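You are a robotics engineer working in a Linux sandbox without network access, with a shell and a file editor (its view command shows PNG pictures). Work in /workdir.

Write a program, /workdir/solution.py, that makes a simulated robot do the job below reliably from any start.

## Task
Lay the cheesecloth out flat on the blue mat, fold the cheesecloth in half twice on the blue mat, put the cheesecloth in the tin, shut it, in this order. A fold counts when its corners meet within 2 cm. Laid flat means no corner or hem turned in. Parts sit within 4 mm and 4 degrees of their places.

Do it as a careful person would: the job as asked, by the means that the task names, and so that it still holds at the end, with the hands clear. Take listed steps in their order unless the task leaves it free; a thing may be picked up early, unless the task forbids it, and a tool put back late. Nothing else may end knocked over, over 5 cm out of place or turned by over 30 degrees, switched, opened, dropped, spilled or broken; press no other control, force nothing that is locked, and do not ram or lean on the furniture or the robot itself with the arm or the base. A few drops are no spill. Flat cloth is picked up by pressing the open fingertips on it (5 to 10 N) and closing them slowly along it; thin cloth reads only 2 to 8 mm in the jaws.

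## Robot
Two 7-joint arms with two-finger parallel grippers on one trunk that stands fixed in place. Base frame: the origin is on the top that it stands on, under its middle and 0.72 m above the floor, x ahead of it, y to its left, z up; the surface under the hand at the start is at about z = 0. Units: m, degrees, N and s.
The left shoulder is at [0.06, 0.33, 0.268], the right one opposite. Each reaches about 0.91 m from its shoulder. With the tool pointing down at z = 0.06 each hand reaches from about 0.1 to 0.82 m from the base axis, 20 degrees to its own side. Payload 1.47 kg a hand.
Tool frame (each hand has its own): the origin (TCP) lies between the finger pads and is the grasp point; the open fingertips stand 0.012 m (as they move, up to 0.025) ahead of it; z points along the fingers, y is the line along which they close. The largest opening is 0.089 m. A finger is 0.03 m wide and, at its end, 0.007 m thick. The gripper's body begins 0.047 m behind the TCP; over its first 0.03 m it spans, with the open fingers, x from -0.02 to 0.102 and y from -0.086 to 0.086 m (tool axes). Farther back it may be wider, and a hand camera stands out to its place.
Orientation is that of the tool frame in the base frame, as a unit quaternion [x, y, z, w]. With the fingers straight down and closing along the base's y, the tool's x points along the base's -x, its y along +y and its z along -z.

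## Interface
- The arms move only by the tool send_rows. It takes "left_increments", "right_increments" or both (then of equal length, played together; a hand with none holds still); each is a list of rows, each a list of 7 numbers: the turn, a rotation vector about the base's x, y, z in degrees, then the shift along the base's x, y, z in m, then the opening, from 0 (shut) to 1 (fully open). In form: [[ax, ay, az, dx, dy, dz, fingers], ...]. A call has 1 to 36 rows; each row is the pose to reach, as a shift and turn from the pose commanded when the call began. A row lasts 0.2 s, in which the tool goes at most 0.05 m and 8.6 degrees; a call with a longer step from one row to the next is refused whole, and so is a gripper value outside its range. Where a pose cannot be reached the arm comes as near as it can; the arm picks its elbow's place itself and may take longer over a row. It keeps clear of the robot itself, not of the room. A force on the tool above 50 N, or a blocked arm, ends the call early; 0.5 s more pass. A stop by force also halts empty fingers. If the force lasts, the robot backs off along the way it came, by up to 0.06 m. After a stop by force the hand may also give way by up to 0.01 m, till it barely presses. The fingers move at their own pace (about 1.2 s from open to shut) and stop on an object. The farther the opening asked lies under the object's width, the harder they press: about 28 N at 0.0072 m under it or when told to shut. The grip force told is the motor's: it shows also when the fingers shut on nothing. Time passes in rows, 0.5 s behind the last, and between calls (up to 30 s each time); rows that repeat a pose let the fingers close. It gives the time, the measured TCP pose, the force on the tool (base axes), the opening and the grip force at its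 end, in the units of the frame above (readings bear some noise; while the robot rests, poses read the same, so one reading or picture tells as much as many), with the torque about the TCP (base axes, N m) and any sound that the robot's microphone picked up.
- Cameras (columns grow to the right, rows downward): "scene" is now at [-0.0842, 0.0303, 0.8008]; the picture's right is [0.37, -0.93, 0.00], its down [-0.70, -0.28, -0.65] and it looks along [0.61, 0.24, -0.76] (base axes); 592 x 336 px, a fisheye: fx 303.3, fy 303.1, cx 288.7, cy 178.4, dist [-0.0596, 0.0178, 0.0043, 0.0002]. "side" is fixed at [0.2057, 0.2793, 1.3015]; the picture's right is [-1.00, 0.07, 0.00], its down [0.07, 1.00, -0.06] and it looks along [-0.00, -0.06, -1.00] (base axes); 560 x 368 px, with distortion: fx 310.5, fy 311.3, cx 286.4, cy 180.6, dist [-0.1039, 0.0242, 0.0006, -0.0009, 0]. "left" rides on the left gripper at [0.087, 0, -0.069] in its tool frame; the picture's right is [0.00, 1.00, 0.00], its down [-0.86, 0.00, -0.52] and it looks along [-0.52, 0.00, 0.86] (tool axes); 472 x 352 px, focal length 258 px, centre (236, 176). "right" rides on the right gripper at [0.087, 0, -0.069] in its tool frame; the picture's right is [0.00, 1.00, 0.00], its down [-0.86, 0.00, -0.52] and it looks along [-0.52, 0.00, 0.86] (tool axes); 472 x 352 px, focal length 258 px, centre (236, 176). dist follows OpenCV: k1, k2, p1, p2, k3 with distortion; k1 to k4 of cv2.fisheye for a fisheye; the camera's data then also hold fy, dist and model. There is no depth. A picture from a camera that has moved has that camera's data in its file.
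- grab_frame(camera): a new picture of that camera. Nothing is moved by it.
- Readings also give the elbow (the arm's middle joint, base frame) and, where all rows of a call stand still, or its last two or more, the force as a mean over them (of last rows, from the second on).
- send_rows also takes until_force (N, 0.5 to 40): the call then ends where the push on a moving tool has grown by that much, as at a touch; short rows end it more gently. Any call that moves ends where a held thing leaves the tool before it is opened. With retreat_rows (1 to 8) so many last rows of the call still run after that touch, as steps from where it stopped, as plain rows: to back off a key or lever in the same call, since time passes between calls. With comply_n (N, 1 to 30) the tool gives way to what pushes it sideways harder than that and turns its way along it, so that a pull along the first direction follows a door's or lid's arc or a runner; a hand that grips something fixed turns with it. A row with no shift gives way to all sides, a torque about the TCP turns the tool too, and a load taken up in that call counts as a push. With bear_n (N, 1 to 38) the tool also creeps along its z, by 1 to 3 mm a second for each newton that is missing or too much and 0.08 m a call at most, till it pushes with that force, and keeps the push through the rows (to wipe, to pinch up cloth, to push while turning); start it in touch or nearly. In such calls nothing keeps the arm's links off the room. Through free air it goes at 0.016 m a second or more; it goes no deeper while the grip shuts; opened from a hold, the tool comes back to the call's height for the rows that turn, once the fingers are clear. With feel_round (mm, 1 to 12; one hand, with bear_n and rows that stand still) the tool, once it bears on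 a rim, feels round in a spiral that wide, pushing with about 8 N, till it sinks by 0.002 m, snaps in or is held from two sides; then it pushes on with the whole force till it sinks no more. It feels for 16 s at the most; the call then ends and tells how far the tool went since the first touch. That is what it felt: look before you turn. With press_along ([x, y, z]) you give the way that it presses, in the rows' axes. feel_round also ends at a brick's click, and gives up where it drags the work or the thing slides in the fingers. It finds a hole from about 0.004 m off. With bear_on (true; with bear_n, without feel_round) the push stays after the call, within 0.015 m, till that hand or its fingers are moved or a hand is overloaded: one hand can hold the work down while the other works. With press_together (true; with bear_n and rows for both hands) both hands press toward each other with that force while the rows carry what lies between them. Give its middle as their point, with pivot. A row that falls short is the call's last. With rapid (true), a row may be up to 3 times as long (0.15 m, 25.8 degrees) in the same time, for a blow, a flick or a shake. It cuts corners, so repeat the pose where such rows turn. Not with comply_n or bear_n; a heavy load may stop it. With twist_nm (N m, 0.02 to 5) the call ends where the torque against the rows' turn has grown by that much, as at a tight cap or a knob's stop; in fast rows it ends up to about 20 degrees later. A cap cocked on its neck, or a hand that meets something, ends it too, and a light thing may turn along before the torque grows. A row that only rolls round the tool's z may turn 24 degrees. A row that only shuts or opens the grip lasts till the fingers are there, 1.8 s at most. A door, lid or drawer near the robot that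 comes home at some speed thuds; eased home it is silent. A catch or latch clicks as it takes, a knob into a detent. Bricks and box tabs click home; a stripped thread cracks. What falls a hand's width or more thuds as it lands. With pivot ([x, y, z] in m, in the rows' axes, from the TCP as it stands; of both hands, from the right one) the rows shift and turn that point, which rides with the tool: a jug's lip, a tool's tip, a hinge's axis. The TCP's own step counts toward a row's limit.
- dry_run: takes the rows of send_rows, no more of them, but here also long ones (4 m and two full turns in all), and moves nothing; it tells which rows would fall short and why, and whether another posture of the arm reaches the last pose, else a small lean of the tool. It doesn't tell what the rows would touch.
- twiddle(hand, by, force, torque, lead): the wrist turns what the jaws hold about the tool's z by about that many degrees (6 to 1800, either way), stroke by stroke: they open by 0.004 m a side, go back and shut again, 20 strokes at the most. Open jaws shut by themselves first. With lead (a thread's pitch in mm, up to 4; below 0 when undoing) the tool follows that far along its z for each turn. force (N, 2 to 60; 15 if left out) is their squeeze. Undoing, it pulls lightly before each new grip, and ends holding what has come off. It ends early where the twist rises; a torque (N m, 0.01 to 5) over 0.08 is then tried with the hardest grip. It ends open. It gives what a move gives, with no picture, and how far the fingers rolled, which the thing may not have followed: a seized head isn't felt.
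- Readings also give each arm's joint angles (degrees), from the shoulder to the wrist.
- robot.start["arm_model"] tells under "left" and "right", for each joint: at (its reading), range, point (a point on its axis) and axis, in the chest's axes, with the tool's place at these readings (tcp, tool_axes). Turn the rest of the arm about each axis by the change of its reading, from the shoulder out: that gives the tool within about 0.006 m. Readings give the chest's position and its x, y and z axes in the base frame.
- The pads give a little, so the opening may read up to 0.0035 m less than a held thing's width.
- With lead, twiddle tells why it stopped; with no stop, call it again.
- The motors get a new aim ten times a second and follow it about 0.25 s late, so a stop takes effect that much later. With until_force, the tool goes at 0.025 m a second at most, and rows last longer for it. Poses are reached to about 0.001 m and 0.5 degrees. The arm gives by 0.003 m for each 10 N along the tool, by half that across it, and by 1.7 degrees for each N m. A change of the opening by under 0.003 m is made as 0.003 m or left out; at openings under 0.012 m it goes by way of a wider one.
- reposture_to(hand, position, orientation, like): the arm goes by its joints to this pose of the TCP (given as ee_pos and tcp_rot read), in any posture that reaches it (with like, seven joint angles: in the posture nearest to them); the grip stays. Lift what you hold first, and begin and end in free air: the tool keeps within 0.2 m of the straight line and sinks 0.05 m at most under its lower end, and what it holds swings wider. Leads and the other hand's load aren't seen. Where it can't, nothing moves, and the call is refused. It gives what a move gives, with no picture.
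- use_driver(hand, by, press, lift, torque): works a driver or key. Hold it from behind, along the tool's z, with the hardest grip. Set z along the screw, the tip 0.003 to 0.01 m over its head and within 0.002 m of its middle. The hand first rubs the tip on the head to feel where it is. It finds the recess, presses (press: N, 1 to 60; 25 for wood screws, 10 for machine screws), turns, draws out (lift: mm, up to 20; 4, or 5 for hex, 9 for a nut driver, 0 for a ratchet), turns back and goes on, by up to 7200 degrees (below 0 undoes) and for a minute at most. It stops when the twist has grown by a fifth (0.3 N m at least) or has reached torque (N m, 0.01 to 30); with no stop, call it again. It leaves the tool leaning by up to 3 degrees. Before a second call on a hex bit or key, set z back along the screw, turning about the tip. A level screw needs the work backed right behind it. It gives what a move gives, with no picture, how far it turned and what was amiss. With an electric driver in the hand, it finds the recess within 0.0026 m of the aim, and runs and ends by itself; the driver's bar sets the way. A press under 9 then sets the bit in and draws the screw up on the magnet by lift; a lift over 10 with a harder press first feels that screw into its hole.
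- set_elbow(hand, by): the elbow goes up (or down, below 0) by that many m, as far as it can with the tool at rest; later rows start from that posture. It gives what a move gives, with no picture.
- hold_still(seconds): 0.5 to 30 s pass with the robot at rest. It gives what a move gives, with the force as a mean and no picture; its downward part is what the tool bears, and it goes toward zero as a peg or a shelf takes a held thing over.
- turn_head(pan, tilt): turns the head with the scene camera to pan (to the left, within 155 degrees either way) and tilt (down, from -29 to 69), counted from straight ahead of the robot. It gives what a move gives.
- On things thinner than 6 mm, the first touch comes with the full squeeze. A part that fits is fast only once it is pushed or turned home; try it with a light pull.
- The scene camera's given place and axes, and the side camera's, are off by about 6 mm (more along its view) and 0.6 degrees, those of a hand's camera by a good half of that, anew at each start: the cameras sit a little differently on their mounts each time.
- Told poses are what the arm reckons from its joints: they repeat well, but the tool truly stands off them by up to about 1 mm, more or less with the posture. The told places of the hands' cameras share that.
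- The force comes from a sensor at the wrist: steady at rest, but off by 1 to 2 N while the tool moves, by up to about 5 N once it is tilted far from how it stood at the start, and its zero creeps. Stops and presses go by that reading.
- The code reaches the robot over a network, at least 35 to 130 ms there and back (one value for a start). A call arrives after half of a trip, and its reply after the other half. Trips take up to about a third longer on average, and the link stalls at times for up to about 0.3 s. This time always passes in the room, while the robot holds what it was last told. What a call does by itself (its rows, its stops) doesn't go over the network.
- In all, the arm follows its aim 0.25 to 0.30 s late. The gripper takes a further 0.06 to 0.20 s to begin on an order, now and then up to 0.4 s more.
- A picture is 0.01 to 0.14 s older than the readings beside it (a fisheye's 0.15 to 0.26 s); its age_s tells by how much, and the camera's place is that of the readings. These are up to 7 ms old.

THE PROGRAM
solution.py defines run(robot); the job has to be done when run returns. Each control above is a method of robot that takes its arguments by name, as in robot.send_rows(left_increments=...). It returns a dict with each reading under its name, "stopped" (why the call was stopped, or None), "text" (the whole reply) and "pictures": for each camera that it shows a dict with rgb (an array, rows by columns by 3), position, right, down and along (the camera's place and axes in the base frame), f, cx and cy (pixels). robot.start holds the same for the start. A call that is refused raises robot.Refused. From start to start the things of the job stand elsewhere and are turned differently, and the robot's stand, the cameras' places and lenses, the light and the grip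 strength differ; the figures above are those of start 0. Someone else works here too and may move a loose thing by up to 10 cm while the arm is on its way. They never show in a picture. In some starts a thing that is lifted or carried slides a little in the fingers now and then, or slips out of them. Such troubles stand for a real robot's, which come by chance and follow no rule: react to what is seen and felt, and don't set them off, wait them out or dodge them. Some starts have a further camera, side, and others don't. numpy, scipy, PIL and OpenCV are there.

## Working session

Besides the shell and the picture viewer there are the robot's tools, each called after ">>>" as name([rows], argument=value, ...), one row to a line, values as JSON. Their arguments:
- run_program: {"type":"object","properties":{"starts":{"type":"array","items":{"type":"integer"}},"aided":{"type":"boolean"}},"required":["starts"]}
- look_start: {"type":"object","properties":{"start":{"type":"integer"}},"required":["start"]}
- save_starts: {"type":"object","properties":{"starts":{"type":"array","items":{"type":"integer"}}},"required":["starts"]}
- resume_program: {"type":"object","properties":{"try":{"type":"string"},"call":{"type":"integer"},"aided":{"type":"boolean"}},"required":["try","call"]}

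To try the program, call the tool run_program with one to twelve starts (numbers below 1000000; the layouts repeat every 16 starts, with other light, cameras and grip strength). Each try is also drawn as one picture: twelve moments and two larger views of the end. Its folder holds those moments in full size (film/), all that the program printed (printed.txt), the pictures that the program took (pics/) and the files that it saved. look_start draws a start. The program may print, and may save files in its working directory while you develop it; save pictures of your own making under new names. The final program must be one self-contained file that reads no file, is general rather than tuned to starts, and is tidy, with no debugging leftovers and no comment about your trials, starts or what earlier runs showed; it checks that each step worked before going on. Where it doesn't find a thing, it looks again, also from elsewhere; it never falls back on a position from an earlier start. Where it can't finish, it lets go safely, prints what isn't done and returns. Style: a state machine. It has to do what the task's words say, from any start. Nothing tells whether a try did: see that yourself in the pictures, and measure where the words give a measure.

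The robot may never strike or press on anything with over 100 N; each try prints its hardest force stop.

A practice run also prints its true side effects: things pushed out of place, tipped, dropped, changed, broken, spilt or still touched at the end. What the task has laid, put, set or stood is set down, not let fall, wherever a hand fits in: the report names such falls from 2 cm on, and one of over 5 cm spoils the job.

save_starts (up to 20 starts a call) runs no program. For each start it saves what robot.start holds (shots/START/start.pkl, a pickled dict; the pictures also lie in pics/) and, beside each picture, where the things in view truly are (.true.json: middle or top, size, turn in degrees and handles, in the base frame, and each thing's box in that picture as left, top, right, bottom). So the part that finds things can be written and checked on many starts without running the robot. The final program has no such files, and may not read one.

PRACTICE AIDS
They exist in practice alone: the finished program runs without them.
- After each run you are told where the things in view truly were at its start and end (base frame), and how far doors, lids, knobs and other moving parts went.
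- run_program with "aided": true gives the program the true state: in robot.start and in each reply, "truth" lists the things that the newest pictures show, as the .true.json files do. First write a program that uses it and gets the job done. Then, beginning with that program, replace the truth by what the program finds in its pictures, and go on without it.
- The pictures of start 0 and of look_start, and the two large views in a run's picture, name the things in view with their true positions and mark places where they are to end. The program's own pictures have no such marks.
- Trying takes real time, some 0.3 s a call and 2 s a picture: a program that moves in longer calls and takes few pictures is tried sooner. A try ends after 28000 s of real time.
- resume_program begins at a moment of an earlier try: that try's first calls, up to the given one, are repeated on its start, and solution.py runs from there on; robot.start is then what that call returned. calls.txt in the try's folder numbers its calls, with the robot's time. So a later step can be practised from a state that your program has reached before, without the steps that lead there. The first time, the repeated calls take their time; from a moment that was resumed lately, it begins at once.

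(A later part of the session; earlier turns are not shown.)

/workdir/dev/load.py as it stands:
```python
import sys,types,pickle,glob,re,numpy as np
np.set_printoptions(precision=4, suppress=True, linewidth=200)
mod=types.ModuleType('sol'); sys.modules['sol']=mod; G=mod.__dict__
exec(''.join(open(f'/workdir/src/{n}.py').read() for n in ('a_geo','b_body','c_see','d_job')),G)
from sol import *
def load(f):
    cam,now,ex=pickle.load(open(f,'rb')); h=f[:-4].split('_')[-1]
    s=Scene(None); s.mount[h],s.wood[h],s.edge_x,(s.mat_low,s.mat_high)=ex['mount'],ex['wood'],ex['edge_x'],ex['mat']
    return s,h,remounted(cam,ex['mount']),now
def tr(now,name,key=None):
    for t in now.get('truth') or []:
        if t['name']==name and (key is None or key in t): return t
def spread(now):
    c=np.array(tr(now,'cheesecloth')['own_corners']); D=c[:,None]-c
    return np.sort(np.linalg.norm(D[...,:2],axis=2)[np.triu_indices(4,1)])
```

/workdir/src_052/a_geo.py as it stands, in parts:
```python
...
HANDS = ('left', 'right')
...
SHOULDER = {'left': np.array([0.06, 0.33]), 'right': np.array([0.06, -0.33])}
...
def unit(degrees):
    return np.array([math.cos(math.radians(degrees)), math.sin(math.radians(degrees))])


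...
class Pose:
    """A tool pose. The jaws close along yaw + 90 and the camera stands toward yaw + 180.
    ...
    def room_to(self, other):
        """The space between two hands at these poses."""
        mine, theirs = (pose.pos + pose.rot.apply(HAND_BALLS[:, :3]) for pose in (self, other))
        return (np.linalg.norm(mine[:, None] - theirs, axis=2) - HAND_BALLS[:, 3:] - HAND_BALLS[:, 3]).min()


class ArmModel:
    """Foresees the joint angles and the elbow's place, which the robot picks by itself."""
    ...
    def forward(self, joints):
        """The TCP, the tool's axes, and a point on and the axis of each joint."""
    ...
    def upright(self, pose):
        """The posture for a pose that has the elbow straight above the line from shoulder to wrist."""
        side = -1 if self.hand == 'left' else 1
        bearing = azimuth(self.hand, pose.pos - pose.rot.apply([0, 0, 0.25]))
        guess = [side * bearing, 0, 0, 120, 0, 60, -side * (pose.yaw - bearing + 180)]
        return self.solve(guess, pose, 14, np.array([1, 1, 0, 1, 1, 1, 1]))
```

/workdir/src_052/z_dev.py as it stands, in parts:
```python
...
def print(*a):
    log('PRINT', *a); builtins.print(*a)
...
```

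```bash
cd /workdir/dev; ls ../shots | head -3; cat > t42.py <<'E'
from load import *
st=pickle.load(open(sorted(glob.glob('../shots/*/start.pkl'))[0],'rb'))
M={h:ArmModel(h,st['arm_model'][h],np.array(st['chest position'])) for h in HANDS}
def chain(h,p):
    j,e,err=M[h].upright(p); tcp,tool,pts,ax=M[h].forward(np.radians(j))
    sh=np.r_[SHOULDER[h],0.268]; wrist=p.pos-p.rot.apply([0,0,0.25])
    P=[sh,pts[3],pts[5],p.pos-p.rot.apply([0,0,0.12])]
    return np.vstack([np.linspace(a,b,15) for a,b in zip(P,P[1:])]),j,pts
def gap(L,R):
    a,jl,pl=chain('left',L); b,jr,pr=chain('right',R); d=np.linalg.norm(a[:,None]-b,axis=2); i=np.unravel_index(d.argmin(),d.shape)
    dd=d[:30].min()
    return f'{d.min():.3f} {i[0]},{i[1]} forearm {dd:.3f} room {L.room_to(R):.3f} JL{jl.round().astype(int).tolist()} JR{jr.round().astype(int).tolist()}'
T=Pose.tips_at
print(chain('left',T([0.4,0.2,0.1],-180))[2])
print('ok  ',gap(T([0.4139,0.405,0.06],-180,(-4,0)),T([0.30,0.40,0.0775],0,(13,22))))
print('ok  ',gap(T([0.4132,0.28,0.078],-180,(-4,-12)),T([0.299,0.28,0.082],0,(13,12))))
print('ok  ',gap(T([0.42,0.19,0.095],-180,(-4,-10)),T([0.305,0.19,0.1],0,(13,8))))
print('ok  ',gap(T([0.42,0.13,0.005],-180,(0,10)),T([0.305,0.13,0.007],0,(14,10))))
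for turn in (0,15,30):
  al,ah=unit(90+turn),unit(turn); y0=0.05+0.025+0.15*math.sin(math.radians(turn)); print('turn',turn)
  for x0 in (0.42,0.39):
   for s,z in ((0,0.27),(0.05,0.2),(0.12,0.12),(0.19,0.08),(0.05,0.014)):
    p=np.array([x0,y0])+s*al
    print('  ',x0,s,z,gap(T([*p,z],-180+turn,-4*ah),T([*(p-0.113*ah),z],turn,13*ah+8*al)))
E
python3 t42.py
```

```text
0
1
10
[[0.0601 0.33   0.2679]
 [0.0601 0.33   0.2679]
 [0.0073 0.3501 0.5555]
 [0.0555 0.3318 0.5656]
 [0.329  0.2272 0.3717]
 [0.329  0.2272 0.3717]
 [0.3999 0.2001 0.2747]]
ok   0.147 37,44 forearm 0.162 room 0.068 JL[-12, -3, 0, 146, -1, 41, -11] JR[73, 50, 0, 74, -11, 32, -99]
ok   0.155 38,44 forearm 0.174 room 0.071 JL[1, -6, 0, 147, 17, 45, -11] JR[71, 32, 0, 99, -15, 34, -98]
ok   0.151 38,44 forearm 0.171 room 0.070 JL[16, -5, 0, 142, 15, 45, 5] JR[67, 18, 0, 115, -16, 35, -101]
ok   0.140 38,43 forearm 0.157 room 0.058 JL[33, 14, 0, 136, -14, 36, 44] JR[62, 22, 0, 131, -32, 14, -88]
turn 0
   0.42 0 0.27 0.150 40,44 forearm 0.174 room 0.064 JL[34, -4, 0, 110, 2, 78, 33] JR[62, -12, 0, 123, -9, 56, -113]
   0.42 0.05 0.2 0.148 39,44 forearm 0.171 room 0.064 JL[29, -7, 0, 125, 2, 66, 28] JR[65, 0, 0, 122, -12, 46, -108]
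   0.42 0.12 0.12 0.146 38,44 forearm 0.163 room 0.064 JL[20, -7, 0, 138, 2, 52, 19] JR[67, 17, 0, 113, -15, 38, -102]
   0.42 0.19 0.08 0.144 38,44 forearm 0.155 room 0.064 JL[10, -5, 0, 144, 1, 45, 9] JR[70, 32, 0, 97, -15, 39, -99]
   0.42 0.05 0.014 0.148 39,44 forearm 0.169 room 0.064 JL[29, 12, 0, 137, 3, 35, 26] JR[62, 20, 0, 130, -26, 18, -94]
   0.39 0 0.27 0.150 40,44 forearm 0.177 room 0.064 JL[36, -9, 0, 115, 2, 77, 36] JR[66, -15, 0, 125, -10, 57, -109]
   0.39 0.05 0.2 0.149 39,44 forearm 0.173 room 0.064 JL[31, -12, 0, 130, 2, 66, 30] JR[68, -2, 0, 124, -12, 46, -104]
   0.39 0.12 0.12 0.146 39,44 forearm 0.164 room 0.064 JL[21, -12, 0, 144, 2, 52, 20] JR[70, 16, 0, 116, -16, 38, -98]
   0.39 0.19 0.08 0.144 38,44 forearm 0.154 room 0.064 JL[11, -11, 0, 150, 1, 45, 10] JR[73, 31, 0, 100, -16, 39, -96]
   0.39 0.05 0.014 0.148 39,44 forearm 0.169 room 0.064 JL[31, 8, 0, 143, 4, 33, 28] JR[65, 19, 0, 132, -28, 18, -89]
turn 15
   0.42 0 0.27 0.153 40,44 forearm 0.187 room 0.064 JL[29, -9, 0, 115, 3, 77, 44] JR[60, -11, 0, 123, -4, 54, -132]
   0.42 0.05 0.2 0.151 40,44 forearm 0.184 room 0.064 JL[24, -13, 0, 131, 3, 66, 38] JR[65, -1, 0, 123, -7, 43, -126]
   0.42 0.12 0.12 0.148 39,44 forearm 0.176 room 0.064 JL[16, -15, 0, 146, 3, 52, 29] JR[69, 15, 0, 117, -10, 34, -118]
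   0.42 0.19 0.08 0.146 38,44 forearm 0.167 room 0.064 JL[5, -16, 0, 155, 2, 45, 19] JR[73, 29, 0, 103, -12, 35, -113]
   0.42 0.05 0.014 0.150 40,44 forearm 0.181 room 0.064 JL[25, 8, 0, 143, 5, 32, 36] JR[63, 20, 0, 132, -17, 14, -116]
   0.39 0 0.27 0.153 41,44 forearm 0.190 room 0.064 JL[31, -14, 0, 120, 3, 77, 46] JR[64, -14, 0, 125, -6, 54, -128]
   0.39 0.05 0.2 0.151 40,44 forearm 0.185 room 0.064 JL[26, -19, 0, 136, 3, 66, 40] JR[68, -3, 0, 126, -8, 43, -122]
   0.39 0.12 0.12 0.149 39,44 forearm 0.176 room 0.064 JL[17, -21, 0, 152, 3, 53, 30] JR[72, 14, 0, 119, -12, 34, -114]
   0.39 0.19 0.08 0.146 38,44 forearm 0.166 room 0.064 JL[6, -22, 0, 160, 2, 46, 19] JR[76, 28, 0, 105, -13, 34, -109]
   0.39 0.05 0.014 0.151 40,44 forearm 0.182 room 0.064 JL[27, 3, 0, 149, 5, 31, 37] JR[65, 19, 0, 134, -21, 14, -110]
turn 30
   0.42 0 0.27 0.155 42,44 forearm 0.197 room 0.064 JL[25, -13, 0, 119, 3, 76, 54] JR[58, -9, 0, 120, 1, 53, -153]
   0.42 0.05 0.2 0.154 41,44 forearm 0.193 room 0.064 JL[20, -18, 0, 136, 3, 65, 49] JR[63, -1, 0, 123, -1, 42, -146]
   0.42 0.12 0.12 0.152 40,44 forearm 0.186 room 0.064 JL[12, -22, 0, 153, 3, 52, 40] JR[70, 13, 0, 120, -4, 32, -137]
   0.42 0.19 0.08 0.149 39,44 forearm 0.177 room 0.064 JL[2, -27, 0, 164, 3, 46, 30] JR[75, 25, 0, 110, -7, 30, -130]
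   0.42 0.05 0.014 0.153 41,44 forearm 0.190 room 0.064 JL[21, 4, 0, 149, 6, 30, 46] JR[63, 20, 0, 132, -2, 12, -145]
   0.39 0 0.27 0.155 42,44 forearm 0.199 room 0.064 JL[26, -18, 0, 124, 3, 76, 56] JR[61, -12, 0, 123, 0, 53, -149]
   0.39 0.05 0.2 0.154 41,44 forearm 0.194 room 0.064 JL[22, -24, 0, 140, 3, 66, 50] JR[67, -3, 0, 126, -2, 42, -142]
   0.39 0.12 0.12 0.152 40,44 forearm 0.187 room 0.064 JL[14, -29, 0, 158, 3, 54, 42] JR[73, 12, 0, 122, -6, 31, -133]
   0.39 0.19 0.08 0.149 39,44 forearm 0.166 room 0.064 JL[2, -35, 0, 169, 3, 49, 30] JR[78, 24, 0, 112, -8, 30, -125]
   0.39 0.05 0.014 0.153 41,44 forearm 0.191 room 0.064 JL[23, -1, 0, 154, 7, 29, 47] JR[66, 19, 0, 135, -6, 11, -139]
```

```bash
cd /workdir; for s in 301 302; do echo "## $s"; grep -E "take_lid|shut|carry_lid|free_hands" runs/053_start$s/moves.txt | sed -E 's/J\[[^]]*\]//g' | cut -c1-230 | head -44; grep -E "lid" runs/053_start$s/log.txt | cut -c1-200 | head -14; done; grep -E "  tin " runs/053_start301/log.txt | cut -c1-150
```

```text
## 301
306.5 +2.7 reposture_to reposture<go<look<search<find_lid<take_lid | l [0.0366 0.5622 0.2665] -135 [11. 11.] g88.8  F[0.2, 0.4, 0.1]
306.5 +0.0 grab_frame picture<camera<look<search<find_lid<take_lid
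308.4 +1.9 send_rows move<hover<take_lid | l [0.0445 0.5633 0.0788] -131 [-0. -0.] g39.6  F[0.6, 0.3, -0.4]
308.4 +0.0 grab_frame picture<camera<take_lid
309.9 +1.5 send_rows move<take_lid | l [0.0433 0.564  0.0309] -131 [0. 0.] g39.6  F[0.4, 0.0, -0.3]
311.9 +2.0 send_rows move<take_lid | l [0.0435 0.5643 0.0142] -131 [0. 0.] g39.6  F[-0.3, 0.4, 0.5] stopped in row 6 (left hand): the force on the tool changed by as much as was asked; the commanded pose now lies on the row's line
312.7 +0.8 send_rows move<take_lid | l [0.0436 0.5641 0.0188] -131 [0. 0.] g39.6  F[-0.2, 0.0, 0.0]
314.4 +1.7 send_rows set_grips<take_lid | l [0.0436 0.5641 0.0187] -131 [0. 0.] g0.0  F[0.0, -0.1, -0.1]
315.8 +1.4 send_rows set_grips<take_lid | l [0.0436 0.5641 0.0187] -131 [0. 0.] g40.0  F[0.0, 0.1, 0.0]
317.1 +1.3 send_rows move<withdraw<free_hands<clear<recover | l [0.0438 0.5646 0.1084] -132 [-0. -0.] g40.0  F[0.3, 0.3, 0.1]
318.6 +0.0 grab_frame picture<camera<look<search<find_lid<check_shut
319.9 +0.0 grab_frame picture<camera<look<search<find_lid<check_shut
327.3 +3.8 reposture_to reposture<go<look<search<find_lid<take_lid | l [-0.031   0.585   0.2668] -135 [11. 11.] g88.8  F[0.4, 0.9, 0.3]
327.3 +0.0 grab_frame picture<camera<look<search<find_lid<take_lid
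329.4 +2.1 send_rows move<hover<take_lid | l [-0.0208  0.5942  0.0787] -132 [-0. -0.] g39.6  F[0.5, 0.2, 0.5]
329.4 +0.0 grab_frame picture<camera<take_lid
330.8 +1.4 send_rows move<take_lid | l [-0.0219  0.5951  0.0314] -132 [0. 0.] g39.6  F[-0.3, 0.1, 0.0]
332.9 +2.1 send_rows move<take_lid | l [-0.0218  0.5948  0.0143] -132 [0. 0.] g39.6  F[0.7, 0.1, 1.3] stopped in row 7 (left hand): the force on the tool changed by as much as was asked; the commanded pose now lies on the row's li
333.7 +0.8 send_rows move<take_lid | l [-0.022   0.5945  0.0188] -132 [0. 0.] g39.6  F[0.6, 0.4, 0.1]
335.4 +1.7 send_rows set_grips<take_lid | l [-0.0221  0.5948  0.019 ] -132 [0. 0.] g14.1  F[0.4, 0.2, 1.2]
340.2 +4.8 send_rows move<carry_lid<shut | l [0.3504 0.4951 0.0805] -89 [-0. -0.] g14.1  F[0.3, -0.1, -1.8]
342.6 +2.4 send_rows move<carry_lid<shut | l [0.3493 0.4964 0.057 ] -89 [-0.  0.] g14.1  F[-0.1, -0.5, 0.6] stopped in row 9 (left hand): the force on the tool changed by as much as was asked; the commanded pose now lies on the ro
344.1 +1.5 send_rows set_grips<let_lid_go<shut | l [0.3493 0.4962 0.0569] -89 [-0.  0.] g39.6  F[0.6, 0.1, 0.3]
345.3 +1.2 send_rows move<withdraw<let_lid_go<shut | l [0.3498 0.4957 0.1472] -89 [ 0. -0.] g39.6  F[-0.2, 0.8, 0.0]
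347.4 +2.1 reposture_to reposture<go<look<search<find_lid<check_shut | l [0.3503 0.5621 0.2854] -90 [-0.  0.] g39.6  F[0.0, 0.2, -0.3]
349.1 +1.7 send_rows set_grips<go<look<search<find_lid<check_shut | l [0.3504 0.5621 0.2855] -90 [-0.  0.] g88.4  F[0.5, 0.2, -0.1]
349.1 +0.0 grab_frame picture<camera<look<search<find_lid<check_shut
303.8 == take_lid (stage 4; call 150)
306.5 pic 31 take_lid lid [0.044, 0.563, 0.02] 48.0 0 tin [0.35, 0.495, 0.025] 91.0
     lid (B([0.0431 0.563 ] yaw 48.5 0.0822 x 0.0150 top 0.0000), B([0.0439 0.564 ] yaw 48.4 0.2240 x 0.2240 top 0.0192))
308.4 pic 32 take_lid lid [0.044, 0.563, 0.02] 48.0 0 tin [0.35, 0.495, 0.025] 91.0
PRINT take_lid: the handle was missed
318.6 pic 33 check_shut lid [-0.022, 0.593, 0.02] 48.0 0 tin [0.35, 0.495, 0.025] 91.0
     lid (B([-0.0224  0.5945] yaw 48.0 0.0824 x 0.0168 top 0.0000), B([-0.02    0.5947] yaw 48.1 0.2240 x 0.2240 top 0.0190))
319.9 pic 34 check_shut lid [-0.022, 0.593, 0.02] 48.0 0 tin None None
     lid (B([-0.0224  0.5935] yaw 48.2 0.0811 x 0.0148 top 0.0000), B([-0.0216  0.5944] yaw 48.0 0.2240 x 0.2240 top 0.0190))
323.5 == take_lid (stage 4; call 167)
327.3 pic 37 take_lid lid [-0.022, 0.593, 0.02] 48.0 0 tin None None
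     lid (B([-0.0227  0.5935] yaw 47.7 0.0815 x 0.0153 top 0.0000), B([-0.0217  0.5945] yaw 48.0 0.2240 x 0.2240 top 0.0193))
329.4 pic 38 take_lid lid [-0.022, 0.593, 0.02] 48.0 0 tin [0.35, 0.495, 0.025] 91.0
349.1 pic 39 check_shut lid [0.35, 0.495, 0.058] 91.0 0 tin [0.35, 0.495, 0.025] 91.0
## 302
287.7 +2.3 reposture_to reposture<go<look<search<find_lid<take_lid | l [0.0865 0.5776 0.2671] -225 [ 11. -11.] g88.8  F[0.6, -0.1, 0.2]
287.7 +0.0 grab_frame picture<camera<look<search<find_lid<take_lid
291.5 +3.8 reposture_to reposture<hover<take_lid | l [0.093  0.5598 0.1197] -90 [-0.  0.] g88.8  F[0.2, 0.1, 0.1]
292.8 +1.3 send_rows move<hover<take_lid | l [0.0925 0.5606 0.0812] -90 [0. 0.] g40.0  F[0.1, 0.1, 0.2]
292.8 +0.0 grab_frame picture<camera<take_lid
294.1 +1.3 send_rows move<take_lid | l [0.0929 0.5599 0.0322] -90 [ 0. -0.] g40.0  F[-0.5, 0.3, 0.2]
296.0 +1.9 send_rows move<take_lid | l [0.0926 0.5608 0.014 ] -90 [ 0. -0.] g40.0  F[0.4, -0.7, 1.3] stopped in row 7 (left hand): the force on the tool changed by as much as was asked; the commanded pose now lies on the row's lin
296.9 +0.9 send_rows move<take_lid | l [0.0929 0.5601 0.0179] -90 [ 0. -0.] g40.0  F[0.2, -0.2, -0.4]
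298.3 +1.4 send_rows set_grips<take_lid | l [0.0926 0.5606 0.0192] -90 [ 0. -0.] g14.0  F[-0.3, -1.0, 2.7]
300.1 +1.8 send_rows move<carry_lid<shut | l [0.1762 0.5619 0.0906] -90 [-0.  0.] g0.0  F[0.2, 0.0, -0.1] stopped in row 7 (left hand): the held thing left the tool; the commanded pose is now the measured one
301.3 +1.2 send_rows move<withdraw<free_hands<clear<recover | l [0.1767 0.562  0.1801] -90 [0. 0.] g0.0  F[0.0, 0.0, -0.3]
302.7 +1.4 send_rows set_grips<let_lid_go<free_hands<clear<recover | l [0.1767 0.562  0.1803] -90 [0. 0.] g40.0  F[0.1, 0.1, -0.2]
303.9 +1.2 send_rows move<withdraw<let_lid_go<free_hands<clear | l [0.1761 0.5618 0.2705] -90 [0. 0.] g40.0  F[0.0, 0.2, -0.1]
305.5 +0.0 grab_frame picture<camera<look<search<find_lid<check_shut
306.5 +0.0 grab_frame picture<camera<look<search<find_lid<check_shut
310.9 +2.0 reposture_to reposture<go<look<search<find_lid<take_lid | l [0.1369 0.6292 0.2861] -90 [0. 0.] g88.8  F[0.2, -0.1, -0.1]
310.9 +0.0 grab_frame picture<camera<look<search<find_lid<take_lid
312.7 +1.8 send_rows move<hover<take_lid | l [0.1382 0.562  0.0814] -91 [ 0. -0.] g40.0  F[0.3, 0.2, -0.1]
312.7 +0.0 grab_frame picture<camera<take_lid
314.0 +1.3 send_rows move<take_lid | l [0.1365 0.5635 0.0325] -91 [-0.  0.] g40.0  F[0.3, -0.2, 0.1]
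315.9 +1.9 send_rows move<take_lid | l [0.1366 0.5615 0.0141] -91 [-0. -0.] g40.3  F[-0.1, 0.0, 1.2] stopped in row 7 (left hand): the force on the tool changed by as much as was asked; the commanded pose now lies on the row's lin
316.7 +0.8 send_rows move<take_lid | l [0.1371 0.562  0.0191] -91 [0. 0.] g40.0  F[0.2, 0.0, -0.2]
318.2 +1.5 send_rows set_grips<take_lid | l [0.137  0.5619 0.0191] -91 [0. 0.] g14.0  F[0.1, -0.6, 1.0]
319.4 +1.2 send_rows move<carry_lid<shut | l [0.1475 0.5619 0.0908] -91 [-0.  0.] g0.0  F[0.1, -0.1, -0.3] stopped in row 4 (left hand): the held thing left the tool; the commanded pose is now the measured one
320.6 +1.2 send_rows move<withdraw<free_hands<clear<recover | l [0.1476 0.5616 0.1814] -91 [0. 0.] g0.0  F[0.3, 0.1, 0.1]
322.0 +1.4 send_rows set_grips<let_lid_go<free_hands<clear<recover | l [0.1476 0.5615 0.1811] -91 [-0. -0.] g40.0  F[0.2, 0.0, -0.2]
323.2 +1.2 send_rows move<withdraw<let_lid_go<free_hands<clear | l [0.1476 0.561  0.271 ] -91 [-0. -0.] g40.0  F[0.4, 0.0, -0.2]
324.6 +0.0 grab_frame picture<camera<look<search<find_lid<check_shut
330.5 +2.7 reposture_to reposture<go<look<search<find_lid<take_lid | l [0.139  0.6284 0.2859] -90 [ 0. -0.] g88.8  F[0.1, 0.0, 0.4]
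330.5 +0.0 grab_frame picture<camera<look<search<find_lid<take_lid
333.0 +2.5 send_rows move<hover<take_lid | l [0.1379 0.562  0.0817] -91 [0. 0.] g40.3  F[0.3, 0.0, 0.1]
333.0 +0.0 grab_frame picture<camera<take_lid
334.3 +1.3 send_rows move<take_lid | l [0.1382 0.5621 0.0331] -91 [-0. -0.] g40.3  F[0.0, 0.0, 0.3]
336.2 +1.9 send_rows move<take_lid | l [0.1382 0.5612 0.0141] -91 [-0. -0.] g40.0  F[-0.3, -0.7, 1.3] stopped in row 7 (left hand): the force on the tool changed by as much as was asked; the commanded pose now lies on the row's li
336.9 +0.7 send_rows move<take_lid | l [0.138  0.561  0.0186] -91 [-0.  0.] g40.3  F[0.1, -0.2, -0.4]
338.3 +1.4 send_rows set_grips<take_lid | l [0.138  0.5612 0.0189] -91 [-0.  0.] g14.0  F[-0.3, -0.3, 0.2]
342.4 +4.1 send_rows move<carry_lid<shut | l [0.4036 0.4906 0.08  ] -90 [ 0. -0.] g14.0  F[0.1, -0.2, -1.9]
344.8 +2.4 send_rows move<carry_lid<shut | l [0.4024 0.4913 0.0568] -90 [0. 0.] g14.0  F[0.1, -0.1, -0.9] stopped in row 9 (left hand): the force on the tool changed by as much as was asked; the commanded pose now lies on the row'
345.9 +1.1 send_rows set_grips<let_lid_go<shut | l [0.4024 0.4913 0.0568] -90 [0. 0.] g40.3  F[0.1, -0.1, -0.1]
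347.1 +1.2 send_rows move<withdraw<let_lid_go<shut | l [0.402  0.4902 0.1472] -90 [0. 0.] g40.3  F[0.4, 0.0, 0.0]
348.3 +0.0 grab_frame picture<camera<look<search<find_lid<check_shut
285.4 == take_lid (stage 4; call 148)
287.7 pic 31 take_lid lid [0.092, 0.561, 0.02] -90.0 0 tin [0.402, 0.49, 0.025] 90.0
     lid (B([0.092  0.5611] yaw 90.0 0.0800 x 0.0140 top 0.0000), B([0.0927 0.5603] yaw 90.3 0.2240 x 0.2240 top 0.0202))
292.8 pic 32 take_lid lid [0.092, 0.561, 0.02] -90.0 0 tin [0.402, 0.49, 0.025] 90.0
305.5 pic 33 check_shut lid [0.136, 0.559, 0.02] -91.0 0 tin None None
     lid (B([0.1375 0.5596] yaw 90.0 0.0850 x 0.0150 top 0.0000), B([0.1363 0.5626] yaw 89.2 0.2240 x 0.2240 top 0.0214))
306.5 pic 34 check_shut lid [0.136, 0.559, 0.02] -91.0 0 tin [0.402, 0.49, 0.025] 90.0
     lid (B([0.137  0.5596] yaw 90.0 0.0850 x 0.0140 top 0.0000), B([0.1373 0.5625] yaw 89.1 0.2240 x 0.2240 top 0.0215))
308.9 == take_lid (stage 4; call 168)
310.9 pic 37 take_lid lid [0.136, 0.559, 0.02] -91.0 0 tin [0.402, 0.49, 0.025] 90.0
     lid (B([0.137  0.5596] yaw 89.0 0.0851 x 0.0151 top 0.0000), B([0.137  0.5627] yaw 89.2 0.2240 x 0.2240 top 0.0211))
312.7 pic 38 take_lid lid [0.136, 0.559, 0.02] -91.0 0 tin [0.402, 0.49, 0.025] 90.0
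324.6 pic 39 check_shut lid [0.137, 0.559, 0.02] -91.0 0 tin [0.402, 0.49, 0.025] 90.0
     lid (B([0.1379 0.5591] yaw 88.9 0.0861 x 0.0149 top 0.0000), B([0.1381 0.5618] yaw 89.2 0.2240 x 0.2240 top 0.0211))
     tin (B([0.3525 0.4911] yaw 0.0 0.2210 x 0.2180 top 0.0000), B([0.352  0.4912] yaw 0.1 0.2186 x 0.2186 top 0.0000))
     tin (B([0.3515 0.4921] yaw 0.0 0.2170 x 0.2140 top 0.0000), B([0.352  0.4898] yaw 0.1 0.2177 x 0.2177 top 0.0000))
     tin (B([0.352  0.4906] yaw 0.0 0.2180 x 0.2170 top 0.0000), B([0.3522 0.4903] yaw 0.1 0.2168 x 0.2168 top 0.0000))
     tin (B([0.3496 0.4945] yaw 90.7 0.2197 x 0.2188 top 0.0000), B([0.35   0.4955] yaw 0.8 0.2175 x 0.2175 top 0.0000))
     tin (B([0.3499 0.4947] yaw 90.7 0.2194 x 0.2183 top 0.0000), B([0.35   0.4954] yaw 1.0 0.2177 x 0.2177 top 0.0000))
     tin (B([0.3495 0.495 ] yaw 90.7 0.2192 x 0.2183 top 0.0000), B([0.3498 0.4957] yaw 1.0 0.2173 x 0.2173 top 0.0000))
```

```bash
cd /workdir; ls; wc -l src/*; cat build.sh; cat src/a_geo.py src/b_body.py
```

```text
__pycache__
build.sh
dev
pics
runs
shots
solution.py
src
src_011
src_018
src_020
src_029
src_034
src_036
src_040
src_042
src_048
src_049
src_050
src_051
src_052
start0
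   155 src/a_geo.py
   225 src/b_body.py
   470 src/c_see.py
   753 src/d_job.py
    67 src/x1.py
    47 src/x10.py
    81 src/x11.py
    31 src/x12.py
    20 src/x13.py
    19 src/x14.py
    56 src/x15.py
    68 src/x16.py
    15 src/x17.py
    18 src/x18.py
    18 src/x19.py
   110 src/x2.py
    67 src/x20.py
    16 src/x21.py
    30 src/x22.py
    15 src/x23.py
    43 src/x24.py
    95 src/x3.py
     6 src/x4.py
    47 src/x5.py
    30 src/x6.py
     6 src/x7.py
    41 src/x8.py
    42 src/x9.py
    71 src/z_dev.py
     9 src/z_exp.py
    18 src/z_resume.py
  2689 total
cat src/a_geo.py src/b_body.py src/c_see.py src/d_job.py src/z_dev.py src/$1.py > solution.py
"""Lays a cheesecloth flat on the mat, folds it twice, puts it in the tin and shuts the tin."""
import math
from contextlib import suppress
from dataclasses import dataclass, replace

import cv2
import numpy as np
from scipy import ndimage, optimize
from scipy.spatial.transform import Rotation

HANDS = ('left', 'right')
OTHER = {'left': 'right', 'right': 'left'}
SHOULDER = {'left': np.array([0.06, 0.33]), 'right': np.array([0.06, -0.33])}
JAW = 0.0887                                # widest opening
TIPS = 0.025                                # from the TCP to the shut fingertips
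EYE = np.array([0.087, 0.0, -0.069])        # the hand camera in the tool frame
MOUNT_PLAY = np.array([0.003, 0.003, 0.004, 0.006, 0.006, 0.006])     # how far off its mount may be, m and rad
HAND_BALLS = np.array([[0, -0.035, -0.06, 0.033], [0, 0.035, -0.06, 0.033], [0, 0, -0.11, 0.045], [0.075, 0, -0.08, 0.033],
                       [0.045, 0, -0.12, 0.025], [0, 0, -0.17, 0.043], [0, 0, -0.24, 0.048]])      # x, y, z, radius
UP = np.array([0.0, 0.0, 1.0])
FINGERS_DOWN = Rotation.from_quat([0, 1, 0, 0])

MAT_TOP = 0.003
CLOTH_SIDE = 0.298
TIN_SIDE, TIN_RIM = 0.216, 0.05
LID_SIDE, LID_TOP, LID_SHUT = 0.224, 0.019, 0.056       # its top on the table and on the tin


class Setback(Exception):
    """A step did not go as planned; the job looks again and goes on from what it sees."""


# ---------------------------------------------------------------- geometry

def unit(degrees):
    return np.array([math.cos(math.radians(degrees)), math.sin(math.radians(degrees))])


def heading(v):
    return math.degrees(math.atan2(v[1], v[0]))


def wrap(degrees, period=360):
    return (degrees + period / 2) % period - period / 2


def length(v):
    return float(np.linalg.norm(v))


def direction(v):
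    return v / length(v)


def cross(a, b):
    return a[..., 0] * b[..., 1] - a[..., 1] * b[..., 0]


def azimuth(hand, point):
    return heading(np.asarray(point)[:2] - SHOULDER[hand])


def relief(hand, point, way=None):
    """The lean that eases the arm: fingertips inward at a point near the shoulder, outward at a far one.
    With way, the lean keeps to that line."""
    outward = unit(azimuth(hand, point))
    if way is not None:
        outward = way * math.copysign(1, way @ outward)
    return outward if length(np.asarray(point)[:2] - SHOULDER[hand]) > 0.45 else -outward


def wrist_yaw(hand, point, yaw):
    """The same yaw, counted within the range that the wrist has at that point."""
    middle = azimuth(hand, point) - 180
    return middle + wrap(yaw - middle)


class Pose:
    """A tool pose. The jaws close along yaw + 90 and the camera stands toward yaw + 180.
    lean is a level vector that says where the fingertips point; its length is in degrees."""

    def __init__(self, pos, yaw, lean=(0, 0)):
        self.pos, self.yaw, self.lean = np.array(pos, float), float(yaw), np.array(lean, float)
        self.rot = Rotation.from_rotvec([self.lean[1], -self.lean[0], 0], degrees=True) \
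            * Rotation.from_euler('z', self.yaw, degrees=True) * FINGERS_DOWN

    @classmethod
    def placing(cls, tool_point, place, yaw, lean=(0, 0)):
        """The pose that brings a point of the tool to a place."""
        pose = cls(place, yaw, lean)
        return pose.moved(-pose.rot.apply(tool_point))

    @classmethod
    def tips_at(cls, place, yaw, lean=(0, 0)):
        return cls.placing([0, 0, TIPS], place, yaw, lean)

    @property
    def tips(self):
        return self.pos + self.rot.apply([0, 0, TIPS])

    def moved(self, shift):
        return Pose(self.pos + shift, self.yaw, self.lean)

    def toward(self, other, share):
        return Pose(self.pos + (other.pos - self.pos) * share, self.yaw + (other.yaw - self.yaw) * share,
                    self.lean + (other.lean - self.lean) * share)

    def angle_to(self, other):
        return math.degrees((other.rot * self.rot.inv()).magnitude())

    def room_to(self, other):
        """The space between two hands at these poses."""
        mine, theirs = (pose.pos + pose.rot.apply(HAND_BALLS[:, :3]) for pose in (self, other))
        return (np.linalg.norm(mine[:, None] - theirs, axis=2) - HAND_BALLS[:, 3:] - HAND_BALLS[:, 3]).min()


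class ArmModel:
    """Foresees the joint angles and the elbow's place, which the robot picks by itself."""

    def __init__(self, hand, model, chest):
        self.hand, self.zero = hand, np.radians(model['at'])
        self.points, self.tcp = np.array(model['point']) + chest, np.array(model['tcp']) + chest
        self.axes = np.array([direction(np.array(axis)) for axis in model['axis']])
        self.tool = np.array(model['tool_axes']).T

    def forward(self, joints):
        """The TCP, the tool's axes, and a point on and the axis of each joint."""
        turn, shift, points, axes = np.eye(3), np.zeros(3), [], []
        for point, axis, angle in zip(self.points, self.axes, joints - self.zero):
            points.append(turn @ point + shift)
            axes.append(turn @ axis)
            step = cv2.Rodrigues(axis * angle)[0]
            turn, shift = turn @ step, shift + turn @ (point - step @ point)
        return turn @ self.tcp + shift, turn @ self.tool, np.array(points), np.array(axes)

    def solve(self, joints, pose, steps, movable=1.0):
        """The joints (degrees) that reach the pose with the least change, the elbow, and what error is left."""
        joints, goal = np.radians(joints), pose.rot.as_matrix()
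        for _ in range(steps):
            tcp, tool, points, axes = self.forward(joints)
            error = np.r_[pose.pos - tcp, 0.3 * cv2.Rodrigues(goal @ tool.T)[0].ravel()]
            if length(error) < 5e-4:
                break
            jacobian = np.vstack([np.cross(axes, tcp - points).T, 0.3 * axes.T]) * movable
            change = jacobian.T @ np.linalg.solve(jacobian @ jacobian.T + 1e-5 * np.eye(6), error)
            joints = joints + change / max(1, length(change) / 0.6)
        return np.degrees(joints), points[3], length(error)

    def upright(self, pose):
        """The posture for a pose that has the elbow straight above the line from shoulder to wrist."""
        side = -1 if self.hand == 'left' else 1
        bearing = azimuth(self.hand, pose.pos - pose.rot.apply([0, 0, 0.25]))
        guess = [side * bearing, 0, 0, 120, 0, 60, -side * (pose.yaw - bearing + 180)]
        return self.solve(guess, pose, 14, np.array([1, 1, 0, 1, 1, 1, 1]))


# ---------------------------------------------------------------- the arms

class Body:
    """Moves the arms. It keeps them from stretching fully, winding up, or backing an elbow into the room."""
    ROW = 0.2

    def __init__(self, robot):
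        self.robot, self.now = robot, dict(robot.start)
        chest = np.array(robot.start['chest position'])
        self.model = {h: ArmModel(h, robot.start['arm_model'][h], chest) for h in HANDS}
        self.grip = {h: min(1.0, self.gap(h) / JAW) for h in HANDS}
        self.elbow_limit = -0.05

    def gap(self, hand):
        return self.now[hand + '_finger_gap']

    def holds(self, hand):
        return self.grip[hand] == 0 and self.gap(hand) > 0.0012

    def joints(self, hand):
        return self.now[hand + '_joint angles']

    def pose(self, hand):
        pos, rot = np.array(self.now[hand + '_ee_pos']), Rotation.from_quat(self.now[hand + '_tcp_rot'])
        z = rot.apply([0, 0, 1])
        lean = unit(heading(z)) * math.degrees(math.atan2(length(z[:2]), -z[2]))
        yaw = heading((Rotation.from_rotvec([-lean[1], lean[0], 0], degrees=True) * rot).apply([-1, 0, 0]))
        wound = azimuth(hand, pos) - 180 + self.joints(hand)[6] * (1 if hand == 'left' else -1)
        return Pose(pos, wound + wrap(yaw - wound), lean)

    def call(self, control, **arguments):
        try:
            reply = getattr(self.robot, control)(**arguments)
        except self.robot.Refused as refusal:
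            raise Setback(f'{control} was refused: {refusal}') from None
        self.now.update(reply)
        return reply

    def picture(self, camera):
        return self.call('grab_frame', camera=camera)['pictures'][camera]

    def sound(self, posture, spare=0.0):
        """Whether a posture keeps within the limits; spare (0 to 1) asks for room beyond them."""
        joints, elbow, error = posture
        return (error < 0.004 and joints[1] > -65 and 20 + 30 * spare < joints[3] < 178 - 8 * spare and abs(joints[6]) < 174 - 4 * spare
                and elbow[0] > max(self.elbow_limit + 0.04, -0.04) * spare + self.elbow_limit * (1 - spare))

    def easy(self, hand, pose, spare=1.0):
        return (pose.pos + pose.rot.apply(EYE))[0] > self.elbow_limit and self.sound(self.model[hand].upright(pose), spare)

    def eased(self, hand, place, yaw, way=None, lean=(0, 0), spare=1.0):
        """The fingertips at a place, the tool leaning no more than the arm needs: along way, or else radially."""
        for more in range(0, 50, 5):
            pose = Pose.tips_at(place, yaw, lean + more * relief(hand, place, way))
            if self.easy(hand, pose, spare):
                return pose
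        raise Setback(f'the {hand} hand does not reach {np.round(place, 2)}')

    def route(self, goals, speed, turn):
        """Rows for each hand through its poses; the hands pass their poses together."""
        goals = {h: g if isinstance(g, list) else [g] for h, g in goals.items()}
        last, rows = {h: self.pose(h) for h in goals}, {h: [] for h in goals}
        for i in range(max(map(len, goals.values()))):
            ahead = {h: g[min(i, len(g) - 1)] for h, g in goals.items()}
            seconds = max(max(length(ahead[h].pos - last[h].pos) / speed,
                              math.hypot(ahead[h].yaw - last[h].yaw, length(ahead[h].lean - last[h].lean)) / turn)
                          for h in goals)
            count = max(1, math.ceil(seconds / self.ROW - 0.01))
            for h in goals:
                rows[h] += [last[h].toward(ahead[h], k / count) for k in range(1, count + 1)]
            last = ahead
        return rows

    def passable(self, hand, rows):
        joints = self.joints(hand)
        for pose in rows:
            posture = self.model[hand].solve(joints, pose, 4)
            joints = posture[0]
            if not self.sound(posture):
                return False
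        return True

    def apart(self, rows):
        """Whether the hands keep clear of each other."""
        here = {hand: self.pose(hand) for hand in HANDS}
        count = len(next(iter(rows.values())))
        least = min(0.012, here['left'].room_to(here['right']) - 0.002)
        return all(left.room_to(right) > least for left, right in zip(*(rows.get(h, [here[h]] * count) for h in HANDS)))

    def relieved(self, hand, rows):
        """The same path of the fingertips, the tool leaning by as much more as the arm needs to pass."""
        rise = np.minimum(1, 3 * np.arange(1, len(rows) + 1) / len(rows))
        for more in range(0, 35, 5):
            for shares in (np.minimum(rise, np.r_[rise[-2::-1], 0]), rise):
                leaning = [Pose.tips_at(pose.tips, pose.yaw, pose.lean + more * share * relief(hand, pose.tips))
                           for pose, share in zip(rows, shares)]
                if self.passable(hand, leaning):
                    return leaning
        return rows

    def play(self, rows, grips=None, **options):
        """Sends the rows, in as many calls as it takes. grips gives each hand's opening, one for all rows or one each."""
        count = len(next(iter(rows.values())))
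        grips = {h: np.broadcast_to((grips or {}).get(h, self.grip[h]), count) for h in rows}
        done = 0
        while done < count:
            starts = {h: self.pose(h) for h in rows}
            end = min(count, done + 36)
            end = next((i for i in range(done + 1, end) if any(abs(rows[h][i].yaw - starts[h].yaw) > 150 for h in rows)), end)
            increments = {h + '_increments': [[*(pose.rot * starts[h].rot.inv()).as_rotvec(degrees=True).tolist(),
                                               *(pose.pos - starts[h].pos).tolist(), float(grip)]
                                              for pose, grip in zip(rows[h][done:end], grips[h][done:end])] for h in rows}
            self.grip.update({h: float(grips[h][end - 1]) for h in rows})
            reply = self.call('send_rows', **increments, **options)
            if reply['stopped']:
                break
            done = end
        return reply

    def move(self, goals, speed=0.22, turn=38, grips=None, wait=0, may_lean=False, **options):
        """Moves the hands along straight lines. With a stop asked for in options, tells whether that stop came."""
        rows = self.route(goals, speed, turn)
        if may_lean:
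            rows = self.route({h: self.relieved(h, poses) for h, poses in rows.items()}, min(0.24, 1.5 * speed), turn)
        for hand, poses in rows.items():
            if not self.passable(hand, poses):
                raise Setback(f'the {hand} arm cannot go straight to {poses[-1].pos.round(2)}')
            poses += poses[-1:] * wait
        if not self.apart(rows):
            raise Setback('the hands would come too near each other')
        holding = list(filter(self.holds, rows))
        stopped = self.play(rows, grips, **options)['stopped']
        if stopped and 'left the tool' in stopped and not holding:      # empty jaws have merely come off the cloth
            return self.move(goals, speed, turn, grips, wait, may_lean, **options)
        if stopped and not options:
            raise Setback(stopped)
        if not options:
            self.arrive({hand: poses[-1] for hand, poses in rows.items()})
        return bool(stopped)

    def arrive(self, ends):
        """Makes good what a move has left undone, as it does after a press."""
        def short():
            return {hand: pose for hand, pose in ends.items() if length(pose.pos - self.pose(hand).pos) > 0.012}

        if short() and 'out of reach' not in self.now['text']:
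            self.play(self.route(short(), 0.1, 38))
        for hand, pose in short().items():
            raise Setback(f'the {hand} hand fell short of {pose.pos.round(2)}')

    def direct(self, hand, poses):
        """Whether the hand had best go through the poses in straight lines, rather than take a new posture."""
        here, rows = self.pose(hand), self.route({hand: poses}, 0.22, 38)
        return (length(poses[0].pos - here.pos) < 0.35 and abs(poses[0].yaw - here.yaw) < 65 and abs(self.joints(hand)[2]) < 25
                and self.passable(hand, rows[hand]) and self.apart(rows))

    def reposture(self, hand, pose):
        """Goes to a pose by the joints. Where the robot finds no such way, it goes in straight lines, first up and ahead."""
        posture = self.model[hand].upright(pose)
        if not self.sound(posture):
            raise Setback(f'the {hand} hand does not reach {pose.pos.round(2)}')
        try:
            self.call('reposture_to', hand=hand, position=pose.pos.tolist(), orientation=pose.rot.as_quat().tolist(),
                      like=posture[0].tolist())
        except Setback:
            here = self.pose(hand)
            self.move({hand: [self.eased(hand, np.maximum(here.tips, [0.3, -1, 0.18]), here.yaw), pose]}, may_lean=True)

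    def go(self, hand, pose):
        """Takes an empty hand to a pose, from free air to free air, and opens it."""
        if self.direct(hand, [pose]):
            self.move({hand: pose}, grips={hand: 1.0})
            return
        self.reposture(hand, pose)
        if self.grip[hand] < 0.95:
            self.set_grips({hand: 1.0})

    def hover(self, poses, opening, height=0.05):
        """Brings empty hands to that height over their poses."""
        for hand, pose in poses.items():
            if not self.direct(hand, [pose.moved(height * UP), pose]):
                self.reposture(hand, self.eased(hand, pose.tips + (height + 0.04) * UP, pose.yaw))
        self.move({h: pose.moved(height * UP) for h, pose in poses.items()}, grips=dict.fromkeys(poses, opening))

    def close_together(self):
        return length(self.pose('left').tips - self.pose('right').tips) < 0.19

    def withdraw(self, hands):
        """Lifts open hands clear: away from their own arm's foot where they are close to it, and the right one away from the left."""
        if self.close_together():
            self.move({hand: self.pose(hand).moved(0.05 * UP) for hand in hands})
            if 'right' in hands:
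                self.move({'right': self.pose('right').moved([0, -0.2, 0.04])}, may_lean=True)
            return
        goals = {}
        for hand in hands:
            here = self.pose(hand)
            away = np.r_[unit(azimuth(hand, here.tips)), 0] * max(0, 0.16 - length(here.tips[:2] - SHOULDER[hand]))
            goals[hand] = [here.moved(0.035 * UP + 0.3 * away), self.eased(hand, here.tips + 0.09 * UP + away, here.yaw)]
        self.move(goals, may_lean=True)

    def park(self, hand):
        pose = Pose.tips_at([0.38, 0.56, 0.2], -150) if hand == 'left' else Pose.tips_at([0.40, -0.42, 0.2], -180)
        if length(pose.pos - self.pose(hand).pos) > 0.02:
            self.go(hand, pose)

    def set_grips(self, grips):
        self.call('send_rows', **{h + '_increments': [[0] * 6 + [grip]] for h, grip in grips.items()})
        self.grip.update(grips)

    def view_pose(self, hand, point, height, yaws=None):
        """An easy pose from which the hand's camera, that high up, has the point in the part of its picture above the fingers."""
        here, options = self.pose(hand), []
        for yaw in yaws if yaws is not None else [here.yaw, *range(-360, 0, 45)]:
            yaw = wrist_yaw(hand, point, yaw)
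            for lean, spare in ((15, 1.0), (0, 0.6), (30, 1.0), (-15, 1.0)):
                eye = np.r_[point[:2] - unit(yaw) * height * math.tan(math.radians(22 - lean)), height]
                pose = Pose.placing(EYE, eye, yaw, -unit(yaw) * lean)
                options.append((abs(yaw - here.yaw) + 3 * abs(lean - 12) + 200 * length(pose.pos - here.pos), pose, spare))
        for _, pose, spare in sorted(options, key=lambda option: option[0]):
            if self.easy(hand, pose, spare):
                return pose
        raise Setback(f'the {hand} camera cannot be brought over {np.round(point, 2)}')
```

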